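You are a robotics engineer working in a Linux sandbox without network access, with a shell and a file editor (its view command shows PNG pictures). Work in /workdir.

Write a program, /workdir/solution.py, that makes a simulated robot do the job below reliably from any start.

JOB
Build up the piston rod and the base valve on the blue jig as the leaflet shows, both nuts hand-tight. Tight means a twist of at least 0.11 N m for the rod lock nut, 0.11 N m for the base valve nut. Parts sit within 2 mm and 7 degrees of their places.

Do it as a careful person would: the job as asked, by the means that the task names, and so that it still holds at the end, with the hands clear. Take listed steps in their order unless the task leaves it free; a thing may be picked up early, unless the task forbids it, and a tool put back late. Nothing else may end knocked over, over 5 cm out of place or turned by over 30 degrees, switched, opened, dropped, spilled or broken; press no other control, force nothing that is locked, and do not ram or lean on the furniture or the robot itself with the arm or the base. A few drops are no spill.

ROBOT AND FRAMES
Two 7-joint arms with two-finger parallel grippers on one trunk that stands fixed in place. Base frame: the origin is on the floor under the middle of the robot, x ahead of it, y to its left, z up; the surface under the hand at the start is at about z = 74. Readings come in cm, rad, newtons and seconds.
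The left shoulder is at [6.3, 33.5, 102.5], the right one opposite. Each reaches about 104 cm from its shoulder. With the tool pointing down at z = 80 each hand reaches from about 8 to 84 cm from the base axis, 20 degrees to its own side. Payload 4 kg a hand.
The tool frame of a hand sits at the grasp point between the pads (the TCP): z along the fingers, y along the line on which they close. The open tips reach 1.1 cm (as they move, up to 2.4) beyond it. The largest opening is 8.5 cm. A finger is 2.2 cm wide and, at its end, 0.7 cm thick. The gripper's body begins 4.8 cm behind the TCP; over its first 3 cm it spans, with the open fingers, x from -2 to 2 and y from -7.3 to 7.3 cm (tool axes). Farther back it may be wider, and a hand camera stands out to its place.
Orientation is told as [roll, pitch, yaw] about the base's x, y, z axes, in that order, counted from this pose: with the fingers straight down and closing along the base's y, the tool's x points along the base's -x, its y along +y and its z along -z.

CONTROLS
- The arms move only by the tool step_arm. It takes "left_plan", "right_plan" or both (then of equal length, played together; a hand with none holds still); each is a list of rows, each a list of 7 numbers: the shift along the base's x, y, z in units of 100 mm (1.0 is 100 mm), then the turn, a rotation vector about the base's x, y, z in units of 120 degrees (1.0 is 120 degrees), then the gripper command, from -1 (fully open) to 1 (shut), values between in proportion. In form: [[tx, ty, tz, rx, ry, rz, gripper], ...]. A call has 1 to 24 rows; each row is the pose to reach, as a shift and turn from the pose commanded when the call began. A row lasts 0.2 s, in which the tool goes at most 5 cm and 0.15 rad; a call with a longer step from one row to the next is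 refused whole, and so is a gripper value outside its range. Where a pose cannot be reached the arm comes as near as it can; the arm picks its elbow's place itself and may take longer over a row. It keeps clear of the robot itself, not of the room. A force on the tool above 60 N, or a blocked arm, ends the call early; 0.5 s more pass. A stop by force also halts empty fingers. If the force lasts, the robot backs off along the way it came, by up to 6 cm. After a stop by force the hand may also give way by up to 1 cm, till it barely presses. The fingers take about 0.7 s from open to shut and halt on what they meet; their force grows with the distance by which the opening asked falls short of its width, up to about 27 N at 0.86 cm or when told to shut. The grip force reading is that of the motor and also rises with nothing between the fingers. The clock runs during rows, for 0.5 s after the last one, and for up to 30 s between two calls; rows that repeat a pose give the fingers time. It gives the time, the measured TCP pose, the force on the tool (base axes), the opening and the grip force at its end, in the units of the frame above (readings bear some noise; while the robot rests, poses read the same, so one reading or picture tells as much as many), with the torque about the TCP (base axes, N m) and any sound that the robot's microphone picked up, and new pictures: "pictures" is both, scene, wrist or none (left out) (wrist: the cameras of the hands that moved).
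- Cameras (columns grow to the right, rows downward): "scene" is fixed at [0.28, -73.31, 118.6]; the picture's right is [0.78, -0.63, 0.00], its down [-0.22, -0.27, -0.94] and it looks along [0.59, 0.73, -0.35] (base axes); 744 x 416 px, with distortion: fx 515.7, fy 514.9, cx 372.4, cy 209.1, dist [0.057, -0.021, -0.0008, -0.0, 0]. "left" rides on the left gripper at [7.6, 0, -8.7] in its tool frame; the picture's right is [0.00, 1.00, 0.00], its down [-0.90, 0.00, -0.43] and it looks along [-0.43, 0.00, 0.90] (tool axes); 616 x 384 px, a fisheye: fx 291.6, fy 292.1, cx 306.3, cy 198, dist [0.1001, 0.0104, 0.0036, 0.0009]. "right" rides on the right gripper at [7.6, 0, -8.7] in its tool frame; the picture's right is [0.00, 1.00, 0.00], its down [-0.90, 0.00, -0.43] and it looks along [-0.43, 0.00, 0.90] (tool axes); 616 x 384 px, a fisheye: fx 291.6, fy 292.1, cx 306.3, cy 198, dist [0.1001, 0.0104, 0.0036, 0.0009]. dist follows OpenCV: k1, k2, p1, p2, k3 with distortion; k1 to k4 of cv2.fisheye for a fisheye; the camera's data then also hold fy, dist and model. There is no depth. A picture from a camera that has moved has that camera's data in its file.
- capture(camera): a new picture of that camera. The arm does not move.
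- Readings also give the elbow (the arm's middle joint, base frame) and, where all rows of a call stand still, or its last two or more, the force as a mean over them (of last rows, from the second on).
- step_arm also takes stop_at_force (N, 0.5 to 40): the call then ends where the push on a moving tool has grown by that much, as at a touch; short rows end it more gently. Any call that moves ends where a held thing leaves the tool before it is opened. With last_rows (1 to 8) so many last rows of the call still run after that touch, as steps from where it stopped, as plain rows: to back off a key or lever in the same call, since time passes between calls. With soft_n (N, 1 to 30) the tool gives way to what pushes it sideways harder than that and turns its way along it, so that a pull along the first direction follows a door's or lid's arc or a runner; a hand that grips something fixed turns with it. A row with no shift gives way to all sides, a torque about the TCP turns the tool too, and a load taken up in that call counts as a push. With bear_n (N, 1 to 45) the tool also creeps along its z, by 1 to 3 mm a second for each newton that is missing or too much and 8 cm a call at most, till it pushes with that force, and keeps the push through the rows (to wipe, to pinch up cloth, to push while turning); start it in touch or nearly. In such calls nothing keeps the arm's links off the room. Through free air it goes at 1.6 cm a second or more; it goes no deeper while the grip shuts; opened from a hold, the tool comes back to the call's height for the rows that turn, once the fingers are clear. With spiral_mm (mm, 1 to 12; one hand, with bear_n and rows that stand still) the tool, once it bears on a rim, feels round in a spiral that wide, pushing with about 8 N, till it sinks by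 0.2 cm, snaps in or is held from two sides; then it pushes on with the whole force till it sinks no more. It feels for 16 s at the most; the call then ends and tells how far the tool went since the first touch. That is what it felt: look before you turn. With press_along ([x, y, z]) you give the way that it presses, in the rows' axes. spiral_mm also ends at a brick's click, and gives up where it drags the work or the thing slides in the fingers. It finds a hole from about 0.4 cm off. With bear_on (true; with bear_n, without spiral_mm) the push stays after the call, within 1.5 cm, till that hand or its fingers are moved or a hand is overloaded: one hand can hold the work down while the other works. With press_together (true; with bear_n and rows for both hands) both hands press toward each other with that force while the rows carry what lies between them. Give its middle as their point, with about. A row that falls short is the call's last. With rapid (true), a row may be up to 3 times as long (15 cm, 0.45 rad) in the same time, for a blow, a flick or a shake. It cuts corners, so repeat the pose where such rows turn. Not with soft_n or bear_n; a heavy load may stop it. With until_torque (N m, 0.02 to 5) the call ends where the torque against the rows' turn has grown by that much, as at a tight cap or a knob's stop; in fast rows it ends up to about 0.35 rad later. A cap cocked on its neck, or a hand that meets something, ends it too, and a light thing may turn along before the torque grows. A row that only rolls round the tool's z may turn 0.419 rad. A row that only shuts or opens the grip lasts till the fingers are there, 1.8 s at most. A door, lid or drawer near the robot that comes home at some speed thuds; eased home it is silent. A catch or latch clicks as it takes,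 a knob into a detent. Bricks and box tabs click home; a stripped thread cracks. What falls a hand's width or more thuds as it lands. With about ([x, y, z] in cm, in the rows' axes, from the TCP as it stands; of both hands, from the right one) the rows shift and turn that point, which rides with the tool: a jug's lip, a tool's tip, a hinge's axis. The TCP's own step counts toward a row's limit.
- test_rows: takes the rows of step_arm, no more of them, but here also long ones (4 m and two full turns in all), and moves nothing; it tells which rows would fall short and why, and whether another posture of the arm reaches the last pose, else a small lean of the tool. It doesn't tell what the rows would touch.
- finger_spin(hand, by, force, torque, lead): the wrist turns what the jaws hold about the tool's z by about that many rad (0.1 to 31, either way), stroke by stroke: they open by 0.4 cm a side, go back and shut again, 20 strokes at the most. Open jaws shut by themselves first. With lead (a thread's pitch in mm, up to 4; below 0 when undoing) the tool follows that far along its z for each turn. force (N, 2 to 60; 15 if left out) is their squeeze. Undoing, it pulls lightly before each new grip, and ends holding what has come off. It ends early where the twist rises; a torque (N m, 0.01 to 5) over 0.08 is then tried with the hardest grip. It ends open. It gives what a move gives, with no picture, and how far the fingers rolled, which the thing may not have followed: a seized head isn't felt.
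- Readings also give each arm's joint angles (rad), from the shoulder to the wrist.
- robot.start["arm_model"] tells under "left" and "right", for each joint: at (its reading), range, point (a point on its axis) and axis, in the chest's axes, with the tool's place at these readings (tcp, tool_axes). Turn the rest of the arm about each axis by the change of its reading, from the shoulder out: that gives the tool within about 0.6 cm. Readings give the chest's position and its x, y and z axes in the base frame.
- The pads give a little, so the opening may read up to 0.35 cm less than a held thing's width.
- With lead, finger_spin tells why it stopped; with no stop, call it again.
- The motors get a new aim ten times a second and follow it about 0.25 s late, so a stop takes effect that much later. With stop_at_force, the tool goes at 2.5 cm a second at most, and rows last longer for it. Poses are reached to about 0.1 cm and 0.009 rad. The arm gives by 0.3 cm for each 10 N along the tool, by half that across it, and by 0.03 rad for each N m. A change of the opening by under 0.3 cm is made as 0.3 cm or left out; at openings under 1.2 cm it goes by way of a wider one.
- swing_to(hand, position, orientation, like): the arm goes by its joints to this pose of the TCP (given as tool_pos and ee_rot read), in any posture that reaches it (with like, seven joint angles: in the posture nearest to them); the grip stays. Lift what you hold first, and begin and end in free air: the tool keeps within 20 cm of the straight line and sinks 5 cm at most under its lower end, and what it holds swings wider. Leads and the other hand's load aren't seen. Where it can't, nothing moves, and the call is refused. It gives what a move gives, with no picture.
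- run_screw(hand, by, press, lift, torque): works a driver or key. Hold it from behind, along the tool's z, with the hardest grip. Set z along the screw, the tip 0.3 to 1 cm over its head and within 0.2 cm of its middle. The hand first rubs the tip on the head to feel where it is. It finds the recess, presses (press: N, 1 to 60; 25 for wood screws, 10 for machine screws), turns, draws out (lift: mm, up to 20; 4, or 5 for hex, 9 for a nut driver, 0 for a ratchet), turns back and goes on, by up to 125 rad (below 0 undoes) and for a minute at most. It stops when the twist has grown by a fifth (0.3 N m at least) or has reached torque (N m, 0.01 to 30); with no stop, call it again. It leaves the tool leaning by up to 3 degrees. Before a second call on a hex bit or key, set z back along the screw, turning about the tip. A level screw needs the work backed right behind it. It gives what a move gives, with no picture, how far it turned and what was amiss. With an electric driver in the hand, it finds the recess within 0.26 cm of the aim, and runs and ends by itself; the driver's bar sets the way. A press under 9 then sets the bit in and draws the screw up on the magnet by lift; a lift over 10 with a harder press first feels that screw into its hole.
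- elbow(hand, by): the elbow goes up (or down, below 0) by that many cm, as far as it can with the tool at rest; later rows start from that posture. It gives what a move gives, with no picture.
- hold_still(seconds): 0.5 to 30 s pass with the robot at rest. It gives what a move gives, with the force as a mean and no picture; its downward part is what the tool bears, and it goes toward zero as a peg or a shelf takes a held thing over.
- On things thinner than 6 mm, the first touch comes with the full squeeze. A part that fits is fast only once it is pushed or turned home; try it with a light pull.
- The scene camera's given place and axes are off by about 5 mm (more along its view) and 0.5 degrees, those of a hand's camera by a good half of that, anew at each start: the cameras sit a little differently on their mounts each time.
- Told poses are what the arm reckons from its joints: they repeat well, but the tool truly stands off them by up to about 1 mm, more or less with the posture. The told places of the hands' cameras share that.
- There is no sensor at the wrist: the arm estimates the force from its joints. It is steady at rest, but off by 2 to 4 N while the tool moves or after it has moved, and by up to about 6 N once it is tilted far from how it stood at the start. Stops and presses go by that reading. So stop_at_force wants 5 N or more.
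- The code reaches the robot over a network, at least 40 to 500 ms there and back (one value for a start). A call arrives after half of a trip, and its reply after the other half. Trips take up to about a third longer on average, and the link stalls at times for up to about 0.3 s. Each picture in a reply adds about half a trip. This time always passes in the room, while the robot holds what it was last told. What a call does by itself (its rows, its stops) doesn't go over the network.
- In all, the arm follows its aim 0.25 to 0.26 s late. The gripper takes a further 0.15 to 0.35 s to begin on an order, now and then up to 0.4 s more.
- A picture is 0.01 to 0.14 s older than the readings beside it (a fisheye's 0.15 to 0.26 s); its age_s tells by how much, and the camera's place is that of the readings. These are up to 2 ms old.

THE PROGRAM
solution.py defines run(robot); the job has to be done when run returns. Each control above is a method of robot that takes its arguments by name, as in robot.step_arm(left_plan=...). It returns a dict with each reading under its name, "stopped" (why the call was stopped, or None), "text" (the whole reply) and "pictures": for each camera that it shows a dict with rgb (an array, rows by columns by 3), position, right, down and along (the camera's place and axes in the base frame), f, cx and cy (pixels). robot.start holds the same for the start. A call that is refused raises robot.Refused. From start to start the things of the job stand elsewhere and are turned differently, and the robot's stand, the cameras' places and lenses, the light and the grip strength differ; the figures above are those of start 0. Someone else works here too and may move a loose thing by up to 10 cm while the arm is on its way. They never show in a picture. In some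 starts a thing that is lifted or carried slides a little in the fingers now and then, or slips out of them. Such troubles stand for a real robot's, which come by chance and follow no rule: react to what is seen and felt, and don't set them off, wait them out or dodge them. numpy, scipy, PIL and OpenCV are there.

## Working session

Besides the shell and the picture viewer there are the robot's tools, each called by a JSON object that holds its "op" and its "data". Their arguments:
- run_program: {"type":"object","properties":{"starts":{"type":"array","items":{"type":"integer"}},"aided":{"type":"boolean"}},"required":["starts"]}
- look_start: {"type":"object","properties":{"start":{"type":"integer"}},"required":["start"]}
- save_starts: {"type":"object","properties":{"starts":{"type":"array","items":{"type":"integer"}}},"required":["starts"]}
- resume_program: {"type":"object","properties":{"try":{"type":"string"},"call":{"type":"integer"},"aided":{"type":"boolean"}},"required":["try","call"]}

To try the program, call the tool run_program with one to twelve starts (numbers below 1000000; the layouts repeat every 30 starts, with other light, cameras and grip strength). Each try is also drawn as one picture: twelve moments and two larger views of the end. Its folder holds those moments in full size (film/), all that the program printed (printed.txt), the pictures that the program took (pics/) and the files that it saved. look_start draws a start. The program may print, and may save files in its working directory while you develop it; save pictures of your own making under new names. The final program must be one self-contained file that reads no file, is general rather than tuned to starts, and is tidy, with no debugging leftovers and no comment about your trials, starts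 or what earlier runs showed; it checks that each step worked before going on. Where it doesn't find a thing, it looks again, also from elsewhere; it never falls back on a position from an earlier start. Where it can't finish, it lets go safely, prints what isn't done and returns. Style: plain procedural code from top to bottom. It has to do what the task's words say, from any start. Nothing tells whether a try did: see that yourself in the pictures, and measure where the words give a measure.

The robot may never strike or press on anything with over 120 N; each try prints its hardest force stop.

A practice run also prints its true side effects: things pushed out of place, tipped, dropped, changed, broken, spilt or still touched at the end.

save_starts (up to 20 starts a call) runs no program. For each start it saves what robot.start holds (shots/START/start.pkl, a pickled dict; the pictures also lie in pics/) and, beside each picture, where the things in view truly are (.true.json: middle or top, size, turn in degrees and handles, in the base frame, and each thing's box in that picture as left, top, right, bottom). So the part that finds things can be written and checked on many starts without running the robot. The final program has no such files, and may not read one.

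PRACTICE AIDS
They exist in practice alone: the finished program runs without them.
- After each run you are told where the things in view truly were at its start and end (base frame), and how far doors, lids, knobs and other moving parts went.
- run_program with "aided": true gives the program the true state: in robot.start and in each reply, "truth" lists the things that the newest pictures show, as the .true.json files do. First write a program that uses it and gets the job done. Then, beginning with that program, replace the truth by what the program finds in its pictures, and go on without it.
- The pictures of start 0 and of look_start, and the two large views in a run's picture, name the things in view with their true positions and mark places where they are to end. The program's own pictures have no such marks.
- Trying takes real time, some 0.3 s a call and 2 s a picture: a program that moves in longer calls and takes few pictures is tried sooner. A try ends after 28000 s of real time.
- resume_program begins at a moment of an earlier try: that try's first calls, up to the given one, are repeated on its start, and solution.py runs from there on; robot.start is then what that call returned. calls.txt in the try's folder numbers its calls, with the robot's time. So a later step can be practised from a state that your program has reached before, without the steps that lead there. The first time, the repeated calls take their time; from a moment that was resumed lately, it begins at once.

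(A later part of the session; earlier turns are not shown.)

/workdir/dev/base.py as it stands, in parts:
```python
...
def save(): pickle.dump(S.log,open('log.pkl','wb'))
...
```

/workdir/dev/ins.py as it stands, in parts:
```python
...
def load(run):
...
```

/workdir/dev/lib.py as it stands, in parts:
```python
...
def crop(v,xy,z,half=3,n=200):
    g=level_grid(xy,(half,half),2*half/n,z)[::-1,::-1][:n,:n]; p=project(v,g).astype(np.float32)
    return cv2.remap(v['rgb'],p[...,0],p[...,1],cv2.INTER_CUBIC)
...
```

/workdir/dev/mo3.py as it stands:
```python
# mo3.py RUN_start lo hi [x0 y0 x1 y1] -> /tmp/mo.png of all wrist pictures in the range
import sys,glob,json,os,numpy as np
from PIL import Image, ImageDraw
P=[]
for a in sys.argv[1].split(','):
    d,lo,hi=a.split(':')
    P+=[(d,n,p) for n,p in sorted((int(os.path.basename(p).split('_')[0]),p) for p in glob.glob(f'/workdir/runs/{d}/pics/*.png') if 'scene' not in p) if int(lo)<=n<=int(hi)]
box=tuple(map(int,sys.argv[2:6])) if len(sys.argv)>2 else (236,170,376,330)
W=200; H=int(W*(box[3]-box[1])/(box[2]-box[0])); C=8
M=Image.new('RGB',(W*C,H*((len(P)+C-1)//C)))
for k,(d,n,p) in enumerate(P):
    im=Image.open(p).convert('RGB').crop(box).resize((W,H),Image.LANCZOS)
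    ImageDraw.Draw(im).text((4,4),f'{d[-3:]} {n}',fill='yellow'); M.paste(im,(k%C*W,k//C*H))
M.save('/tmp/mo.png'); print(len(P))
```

View /tmp/ev.png

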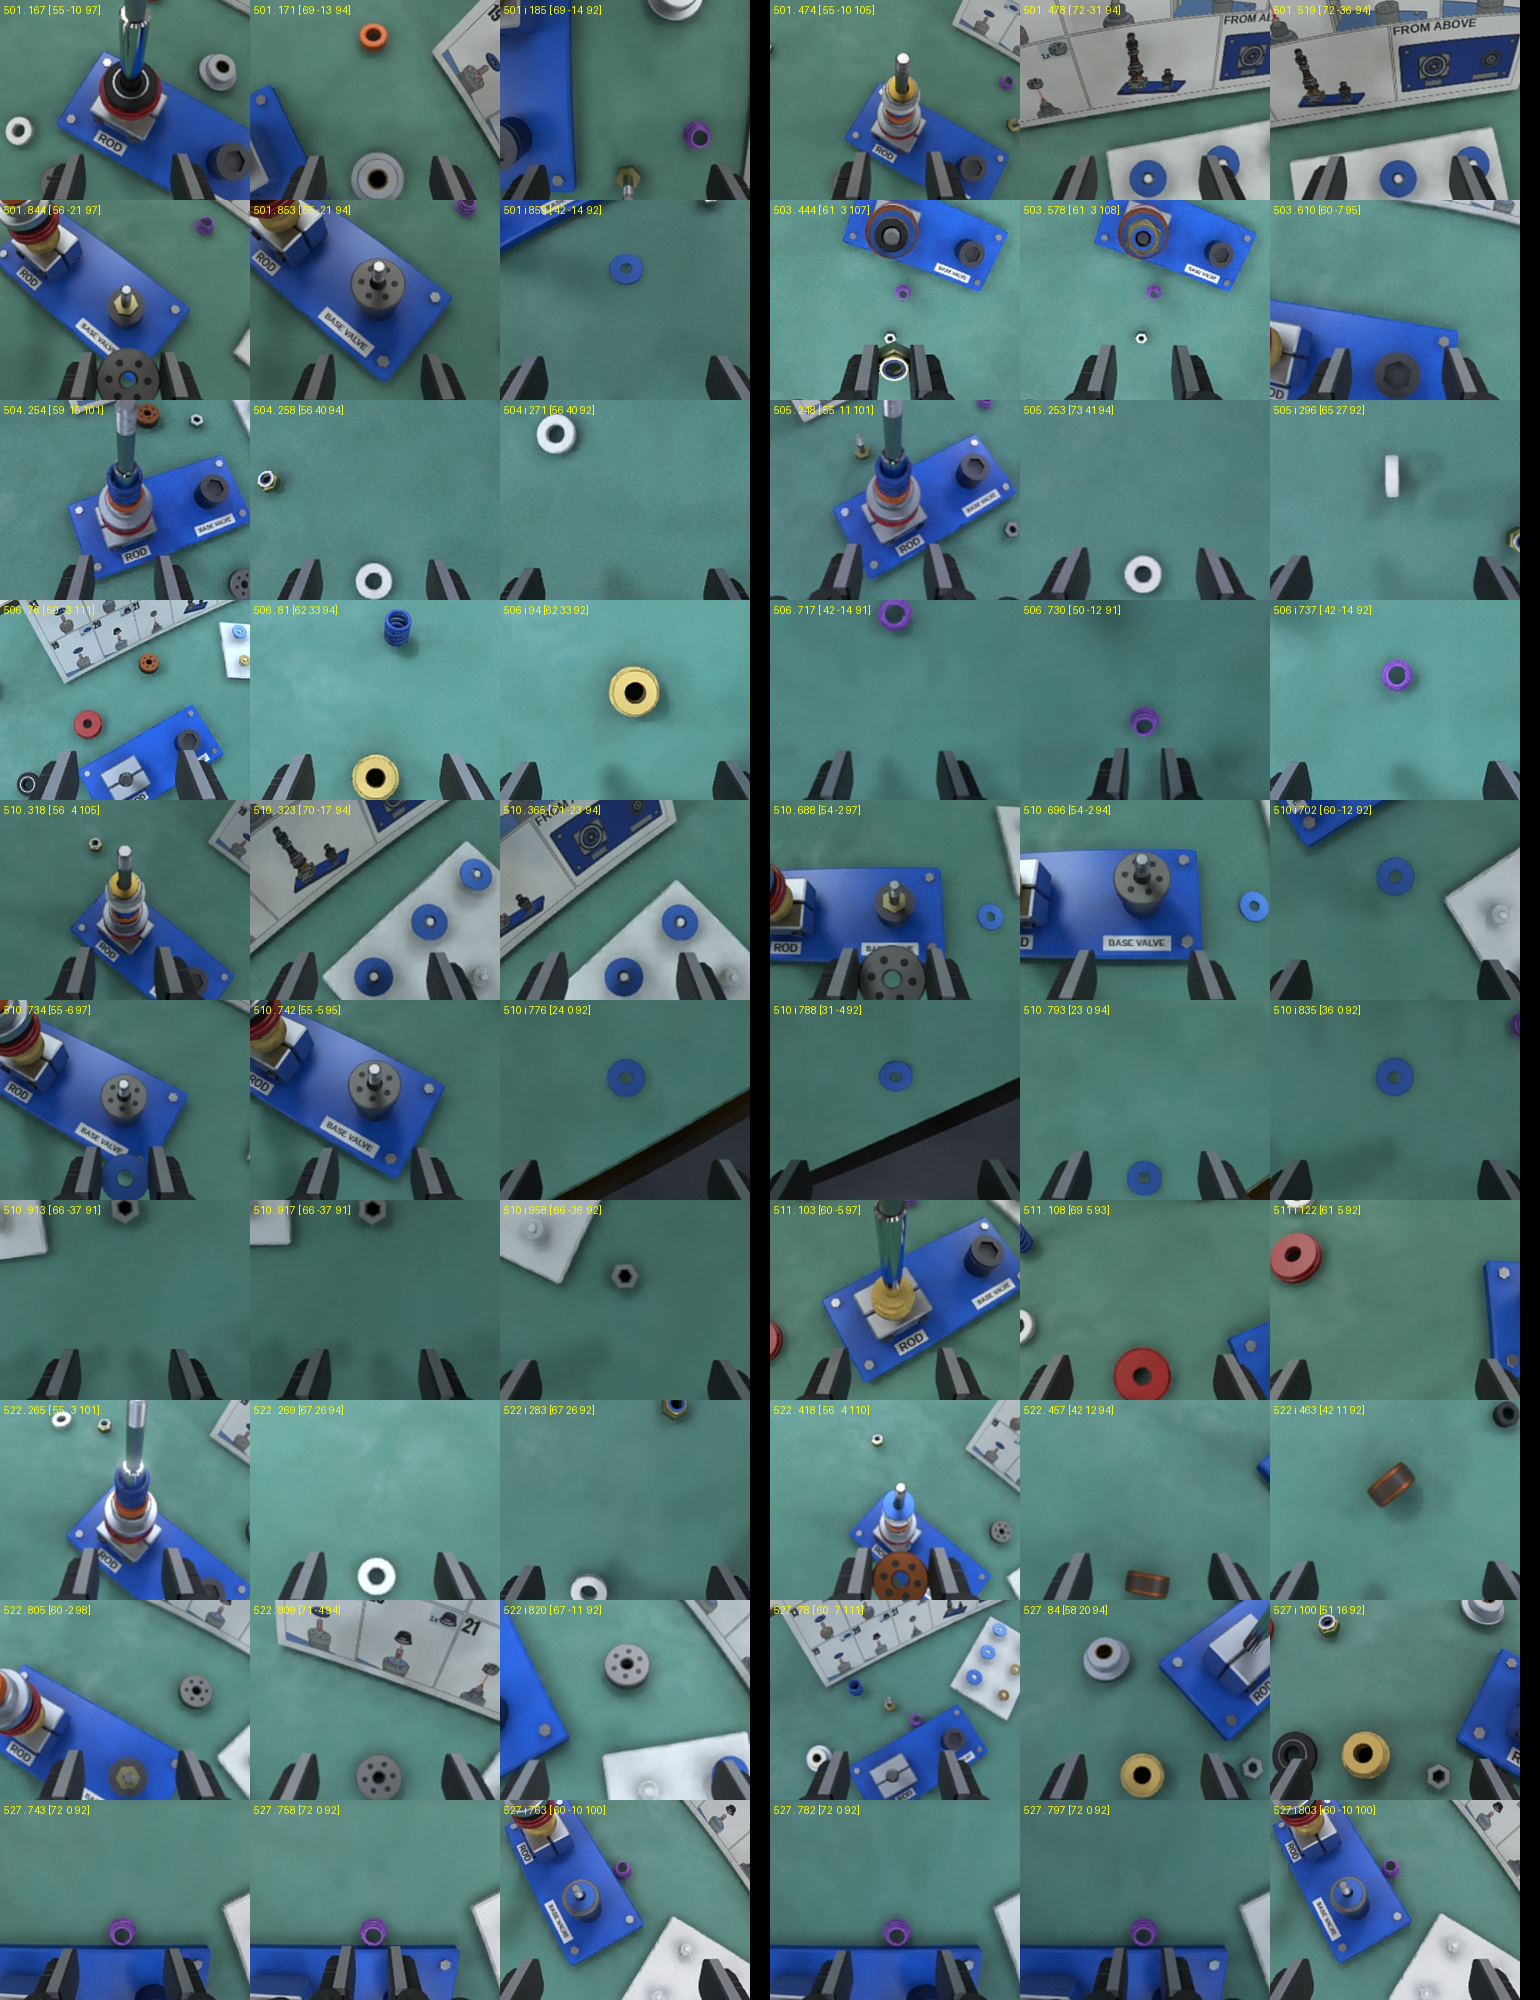

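```bash
cd /workdir/dev; python - <<'E'
import glob
from PIL import Image, ImageDraw
fs=[]
for s in (501,504,506):
    F=sorted(glob.glob(f'/workdir/runs/059_start{s}/film/*.png')); fs+=[(s,f) for f in F[-3:-1]]
W,H=744,416
M=Image.new('RGB',(W*2,H*3))
for k,(s,f) in enumerate(fs):
    im=Image.open(f).convert('RGB').resize((W,H)); ImageDraw.Draw(im).text((4,4),f'{s} {f[-12:]}',fill='yellow'); M.paste(im,(k%2*W,k//2*H))
M.save('/tmp/hid.png')
E
```

```text
(no output)
```

View /tmp/hid.png

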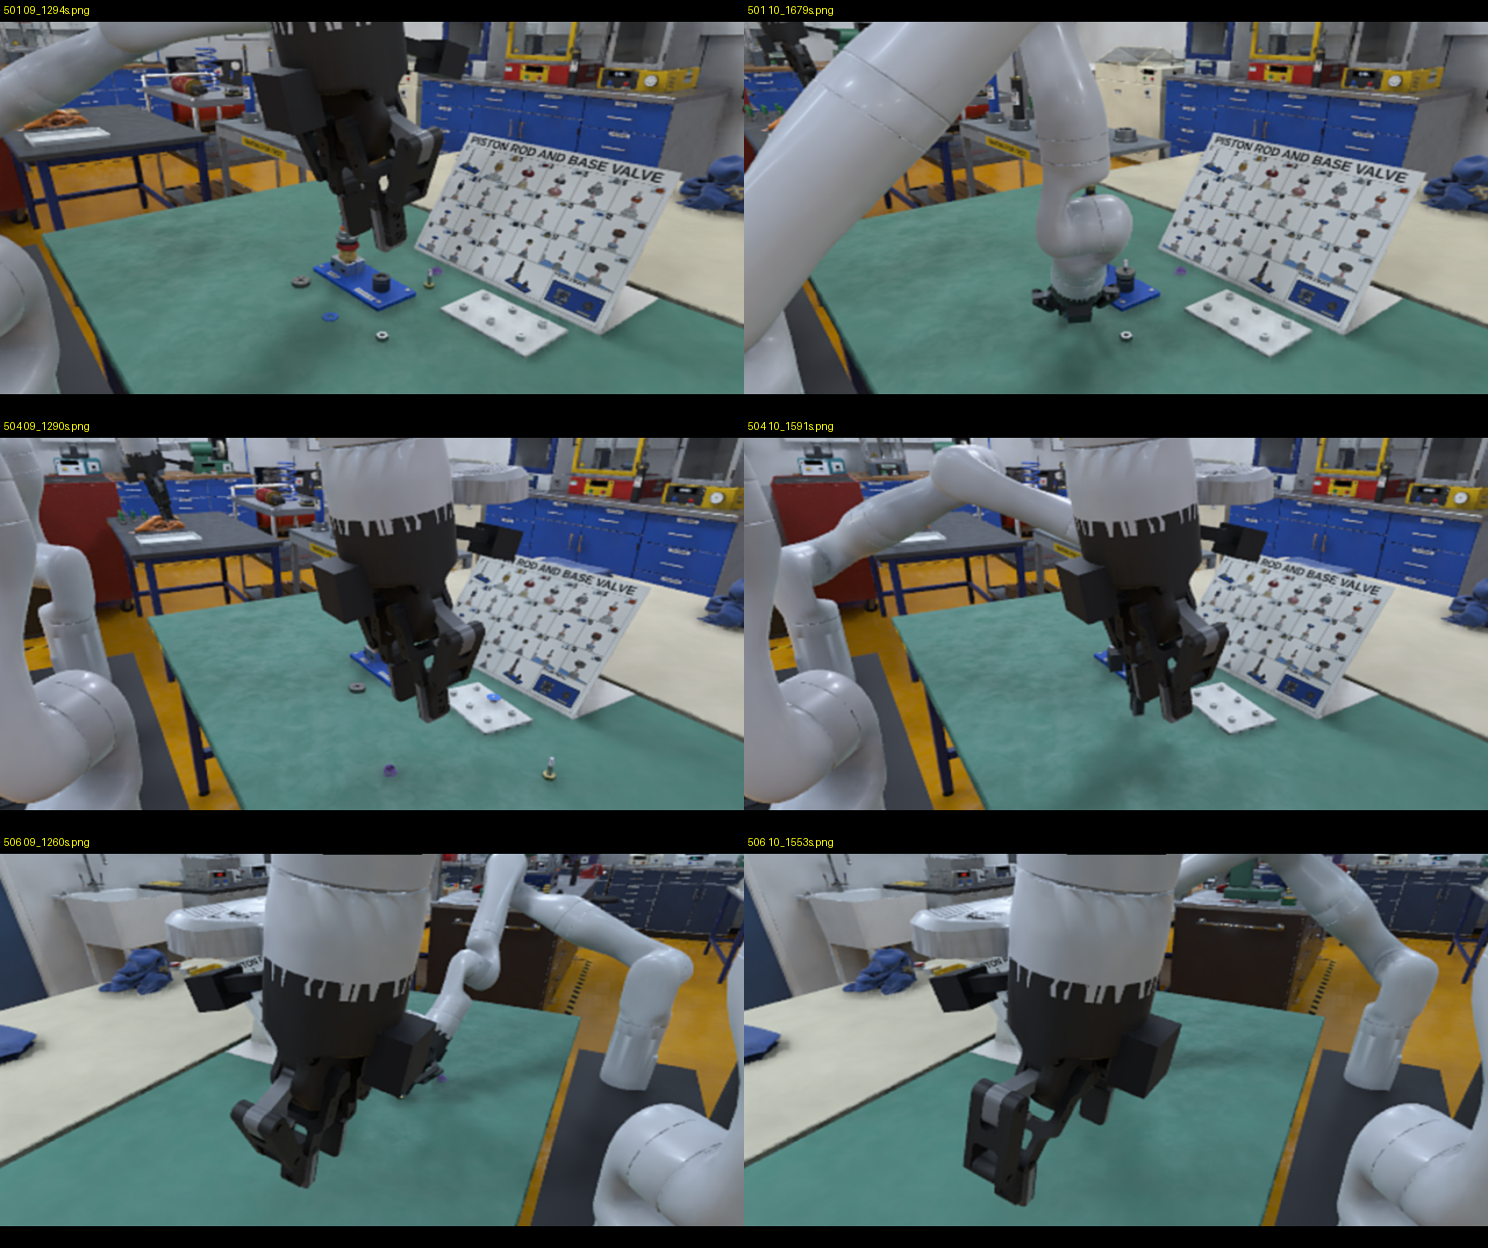

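```bash
cd /workdir/dev; python - <<'E'
import glob,os,json,numpy as np
from PIL import Image, ImageDraw
rows=[]
for s,(x,y) in ((504,(65,12.5)),(506,(60,-2.5))):
    P=sorted((int(os.path.basename(p).split('_')[0]),p) for p in glob.glob(f'/workdir/runs/059_start{s}/pics/*.json') if 'true' not in p and 'scene' not in p)
    r=[]
    for n,p in P:
        c=json.load(open(p))['position']
        if 270<n<650 and np.hypot(c[0]-x,c[1]-y)<9 and c[2]>100: r.append((s,n,p))
    rows.append(r); print(s,len(r))
W,H=170,230; C=10
L=[e for r in rows for e in r+[None]*(-len(r)%C)]
M=Image.new('RGB',(W*C,H*(len(L)//C)))
for k,e in enumerate(L):
    if e:
        im=Image.open(e[2][:-4]+'png').convert('RGB').crop((246,70,366,232)).resize((W,H),Image.LANCZOS)
        ImageDraw.Draw(im).text((4,4),f'{e[0]} {e[1]}',fill='yellow'); M.paste(im,(k%C*W,k//C*H))
M.save('/tmp/hid.png')
E
sed -n 412,460p ../runs/059_start522/calls.txt | cut -c1-120 | tr '\n' ';'; python mo3.py 059_start522:400:530 186 90 426 340
```

```text
504 20
506 21
412 813.7 s step_arm;413 814.5 s step_arm;414 816.1 s step_arm;415 817.5 s step_arm;416 818.3 s step_arm;417 820.3 s step_arm;418 821.7 s step_arm;419 823.2 s step_arm;420 824.6 s step_arm;421 826.2 s step_arm;422 826.9 s step_arm;423 828.5 s step_arm;424 831.0 s step_arm;425 837.6 s swing_to;426 840.9 s step_arm;427 844.4 s step_arm;428 846.0 s step_arm;429 847.6 s step_arm;430 849.5 s step_arm;431 850.6 s step_arm;432 855.8 s step_arm;433 858.5 s step_arm;434 861.1 s step_arm;435 862.7 s step_arm;436 866.5 s step_arm;437 873.4 s swing_to;438 875.1 s step_arm;439 876.1 s step_arm;440 876.9 s step_arm;441 877.7 s step_arm;442 879.8 s step_arm;443 880.6 s step_arm;444 882.5 s step_arm;445 883.9 s step_arm;446 884.6 s step_arm;447 886.6 s step_arm;448 888.0 s step_arm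;449 889.5 s step_arm;450 890.9 s step_arm;451 892.5 s step_arm;452 893.3 s step_arm;453 894.9 s step_arm;454 896.7 s step_arm;455 901.9 s swing_to;456 904.2 s step_arm;457 905.0 s step_arm;458 906.6 s step_arm;459 909.8 s step_arm;460 911.2 s step_arm;17
```

View /tmp/hid.png

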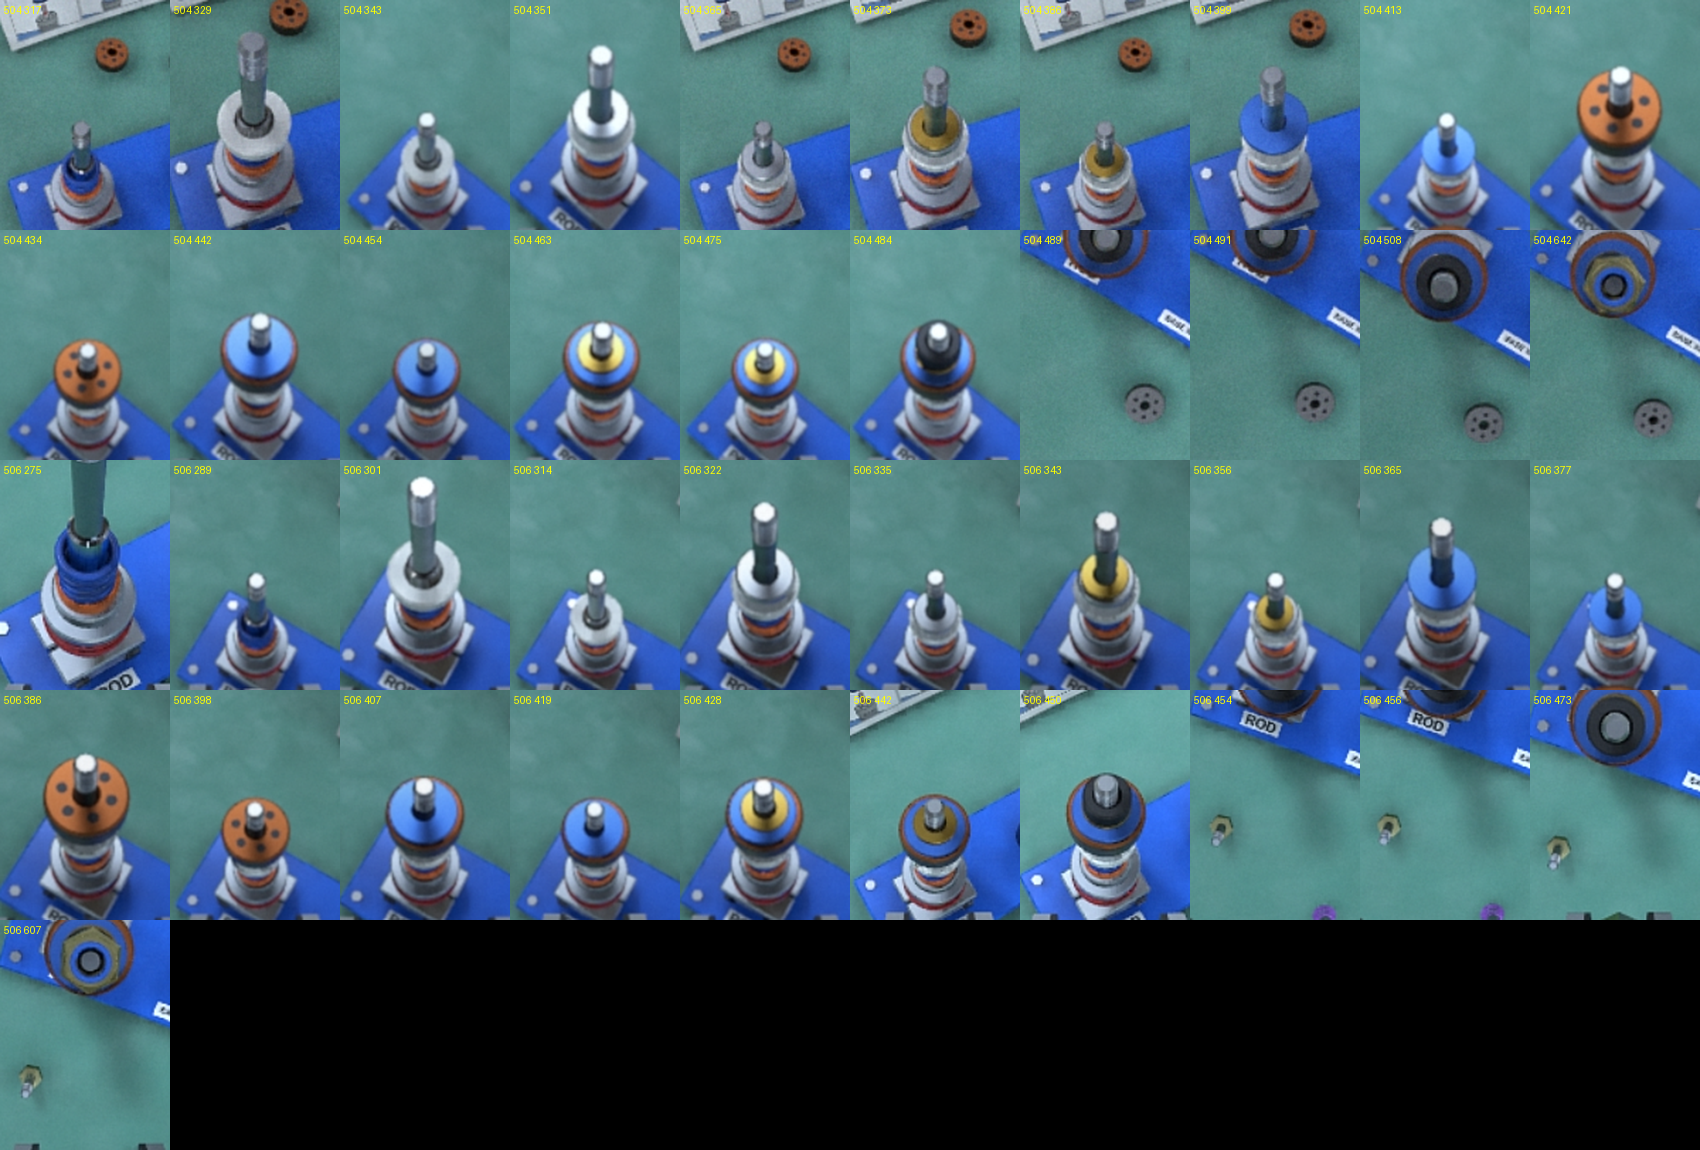

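View /tmp/mo.png

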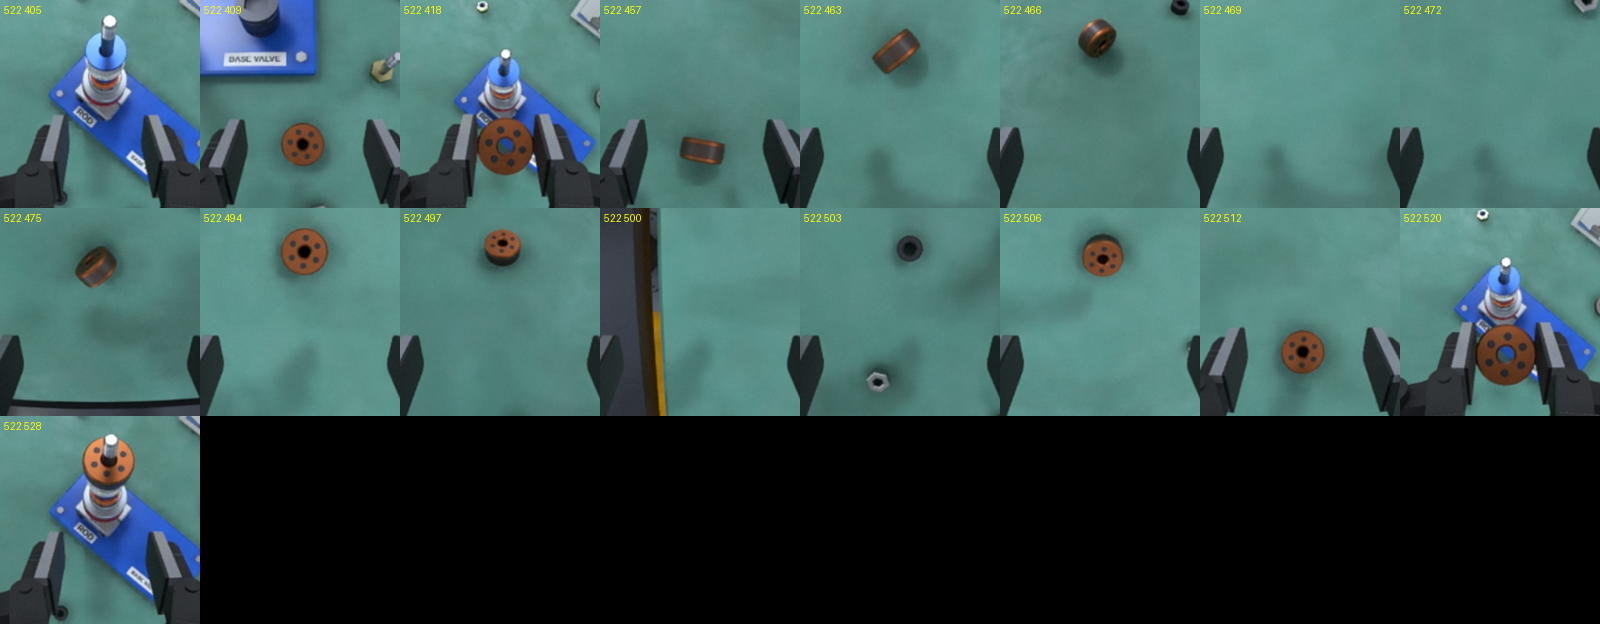

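```bash
cd /workdir; cmp solution.py runs/059_start527/solution.py && echo "same as last run"; grep -nE "open\(|truth|pickle|print\(|sleep|TODO|debug|trial" solution.py; grep -n "#" solution.py | grep -v -- "-----" | cut -c1-150; awk 'length>120' solution.py | wc -l
```

```text
same as last run
1547:        print("Not fitted: " + ", ".join(step[0] for step in now.todo))
1549:        print("All parts are fitted and both nuts are tight.")
20:CLEAR, TIGHT = 0.1, -0.7  # the least gap to the generously drawn obstacles: as a rule, and as a last resort
27:WORK_AREA = (54, 0), (20, 52)  # the middle and half the size of that part of the bench where things may be laid down
34:# How far and which way a part that catches on a post is shifted for the next attempt.
37:# The camera's places for looking at the jig: how far short of it, how high, how far round it, and the hand's tilt.
40:# What the parts go onto: how far along the jig it stands, its top, and the radii of the edges on that top.
45:# The pads take a part where it has this width, this far (lift) above its foot. From afar it is a spot:
46:# radius, tones of its rim, blueness of its core. From close by its top has the tones of face at the radius ring.
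68:# Parts that have a right way up: how high their widest section is, and their widths just above it and at the top.
73:# How far from upright the tapered parts lean when they lie on their side.
76:# Rings that show on a part's top alone: their radius, a plain radius beside them, and which tone differs by how much.
79:# The leaflet's steps: the part, what it goes onto, and how high over the bench its foot comes to lie.
0
```

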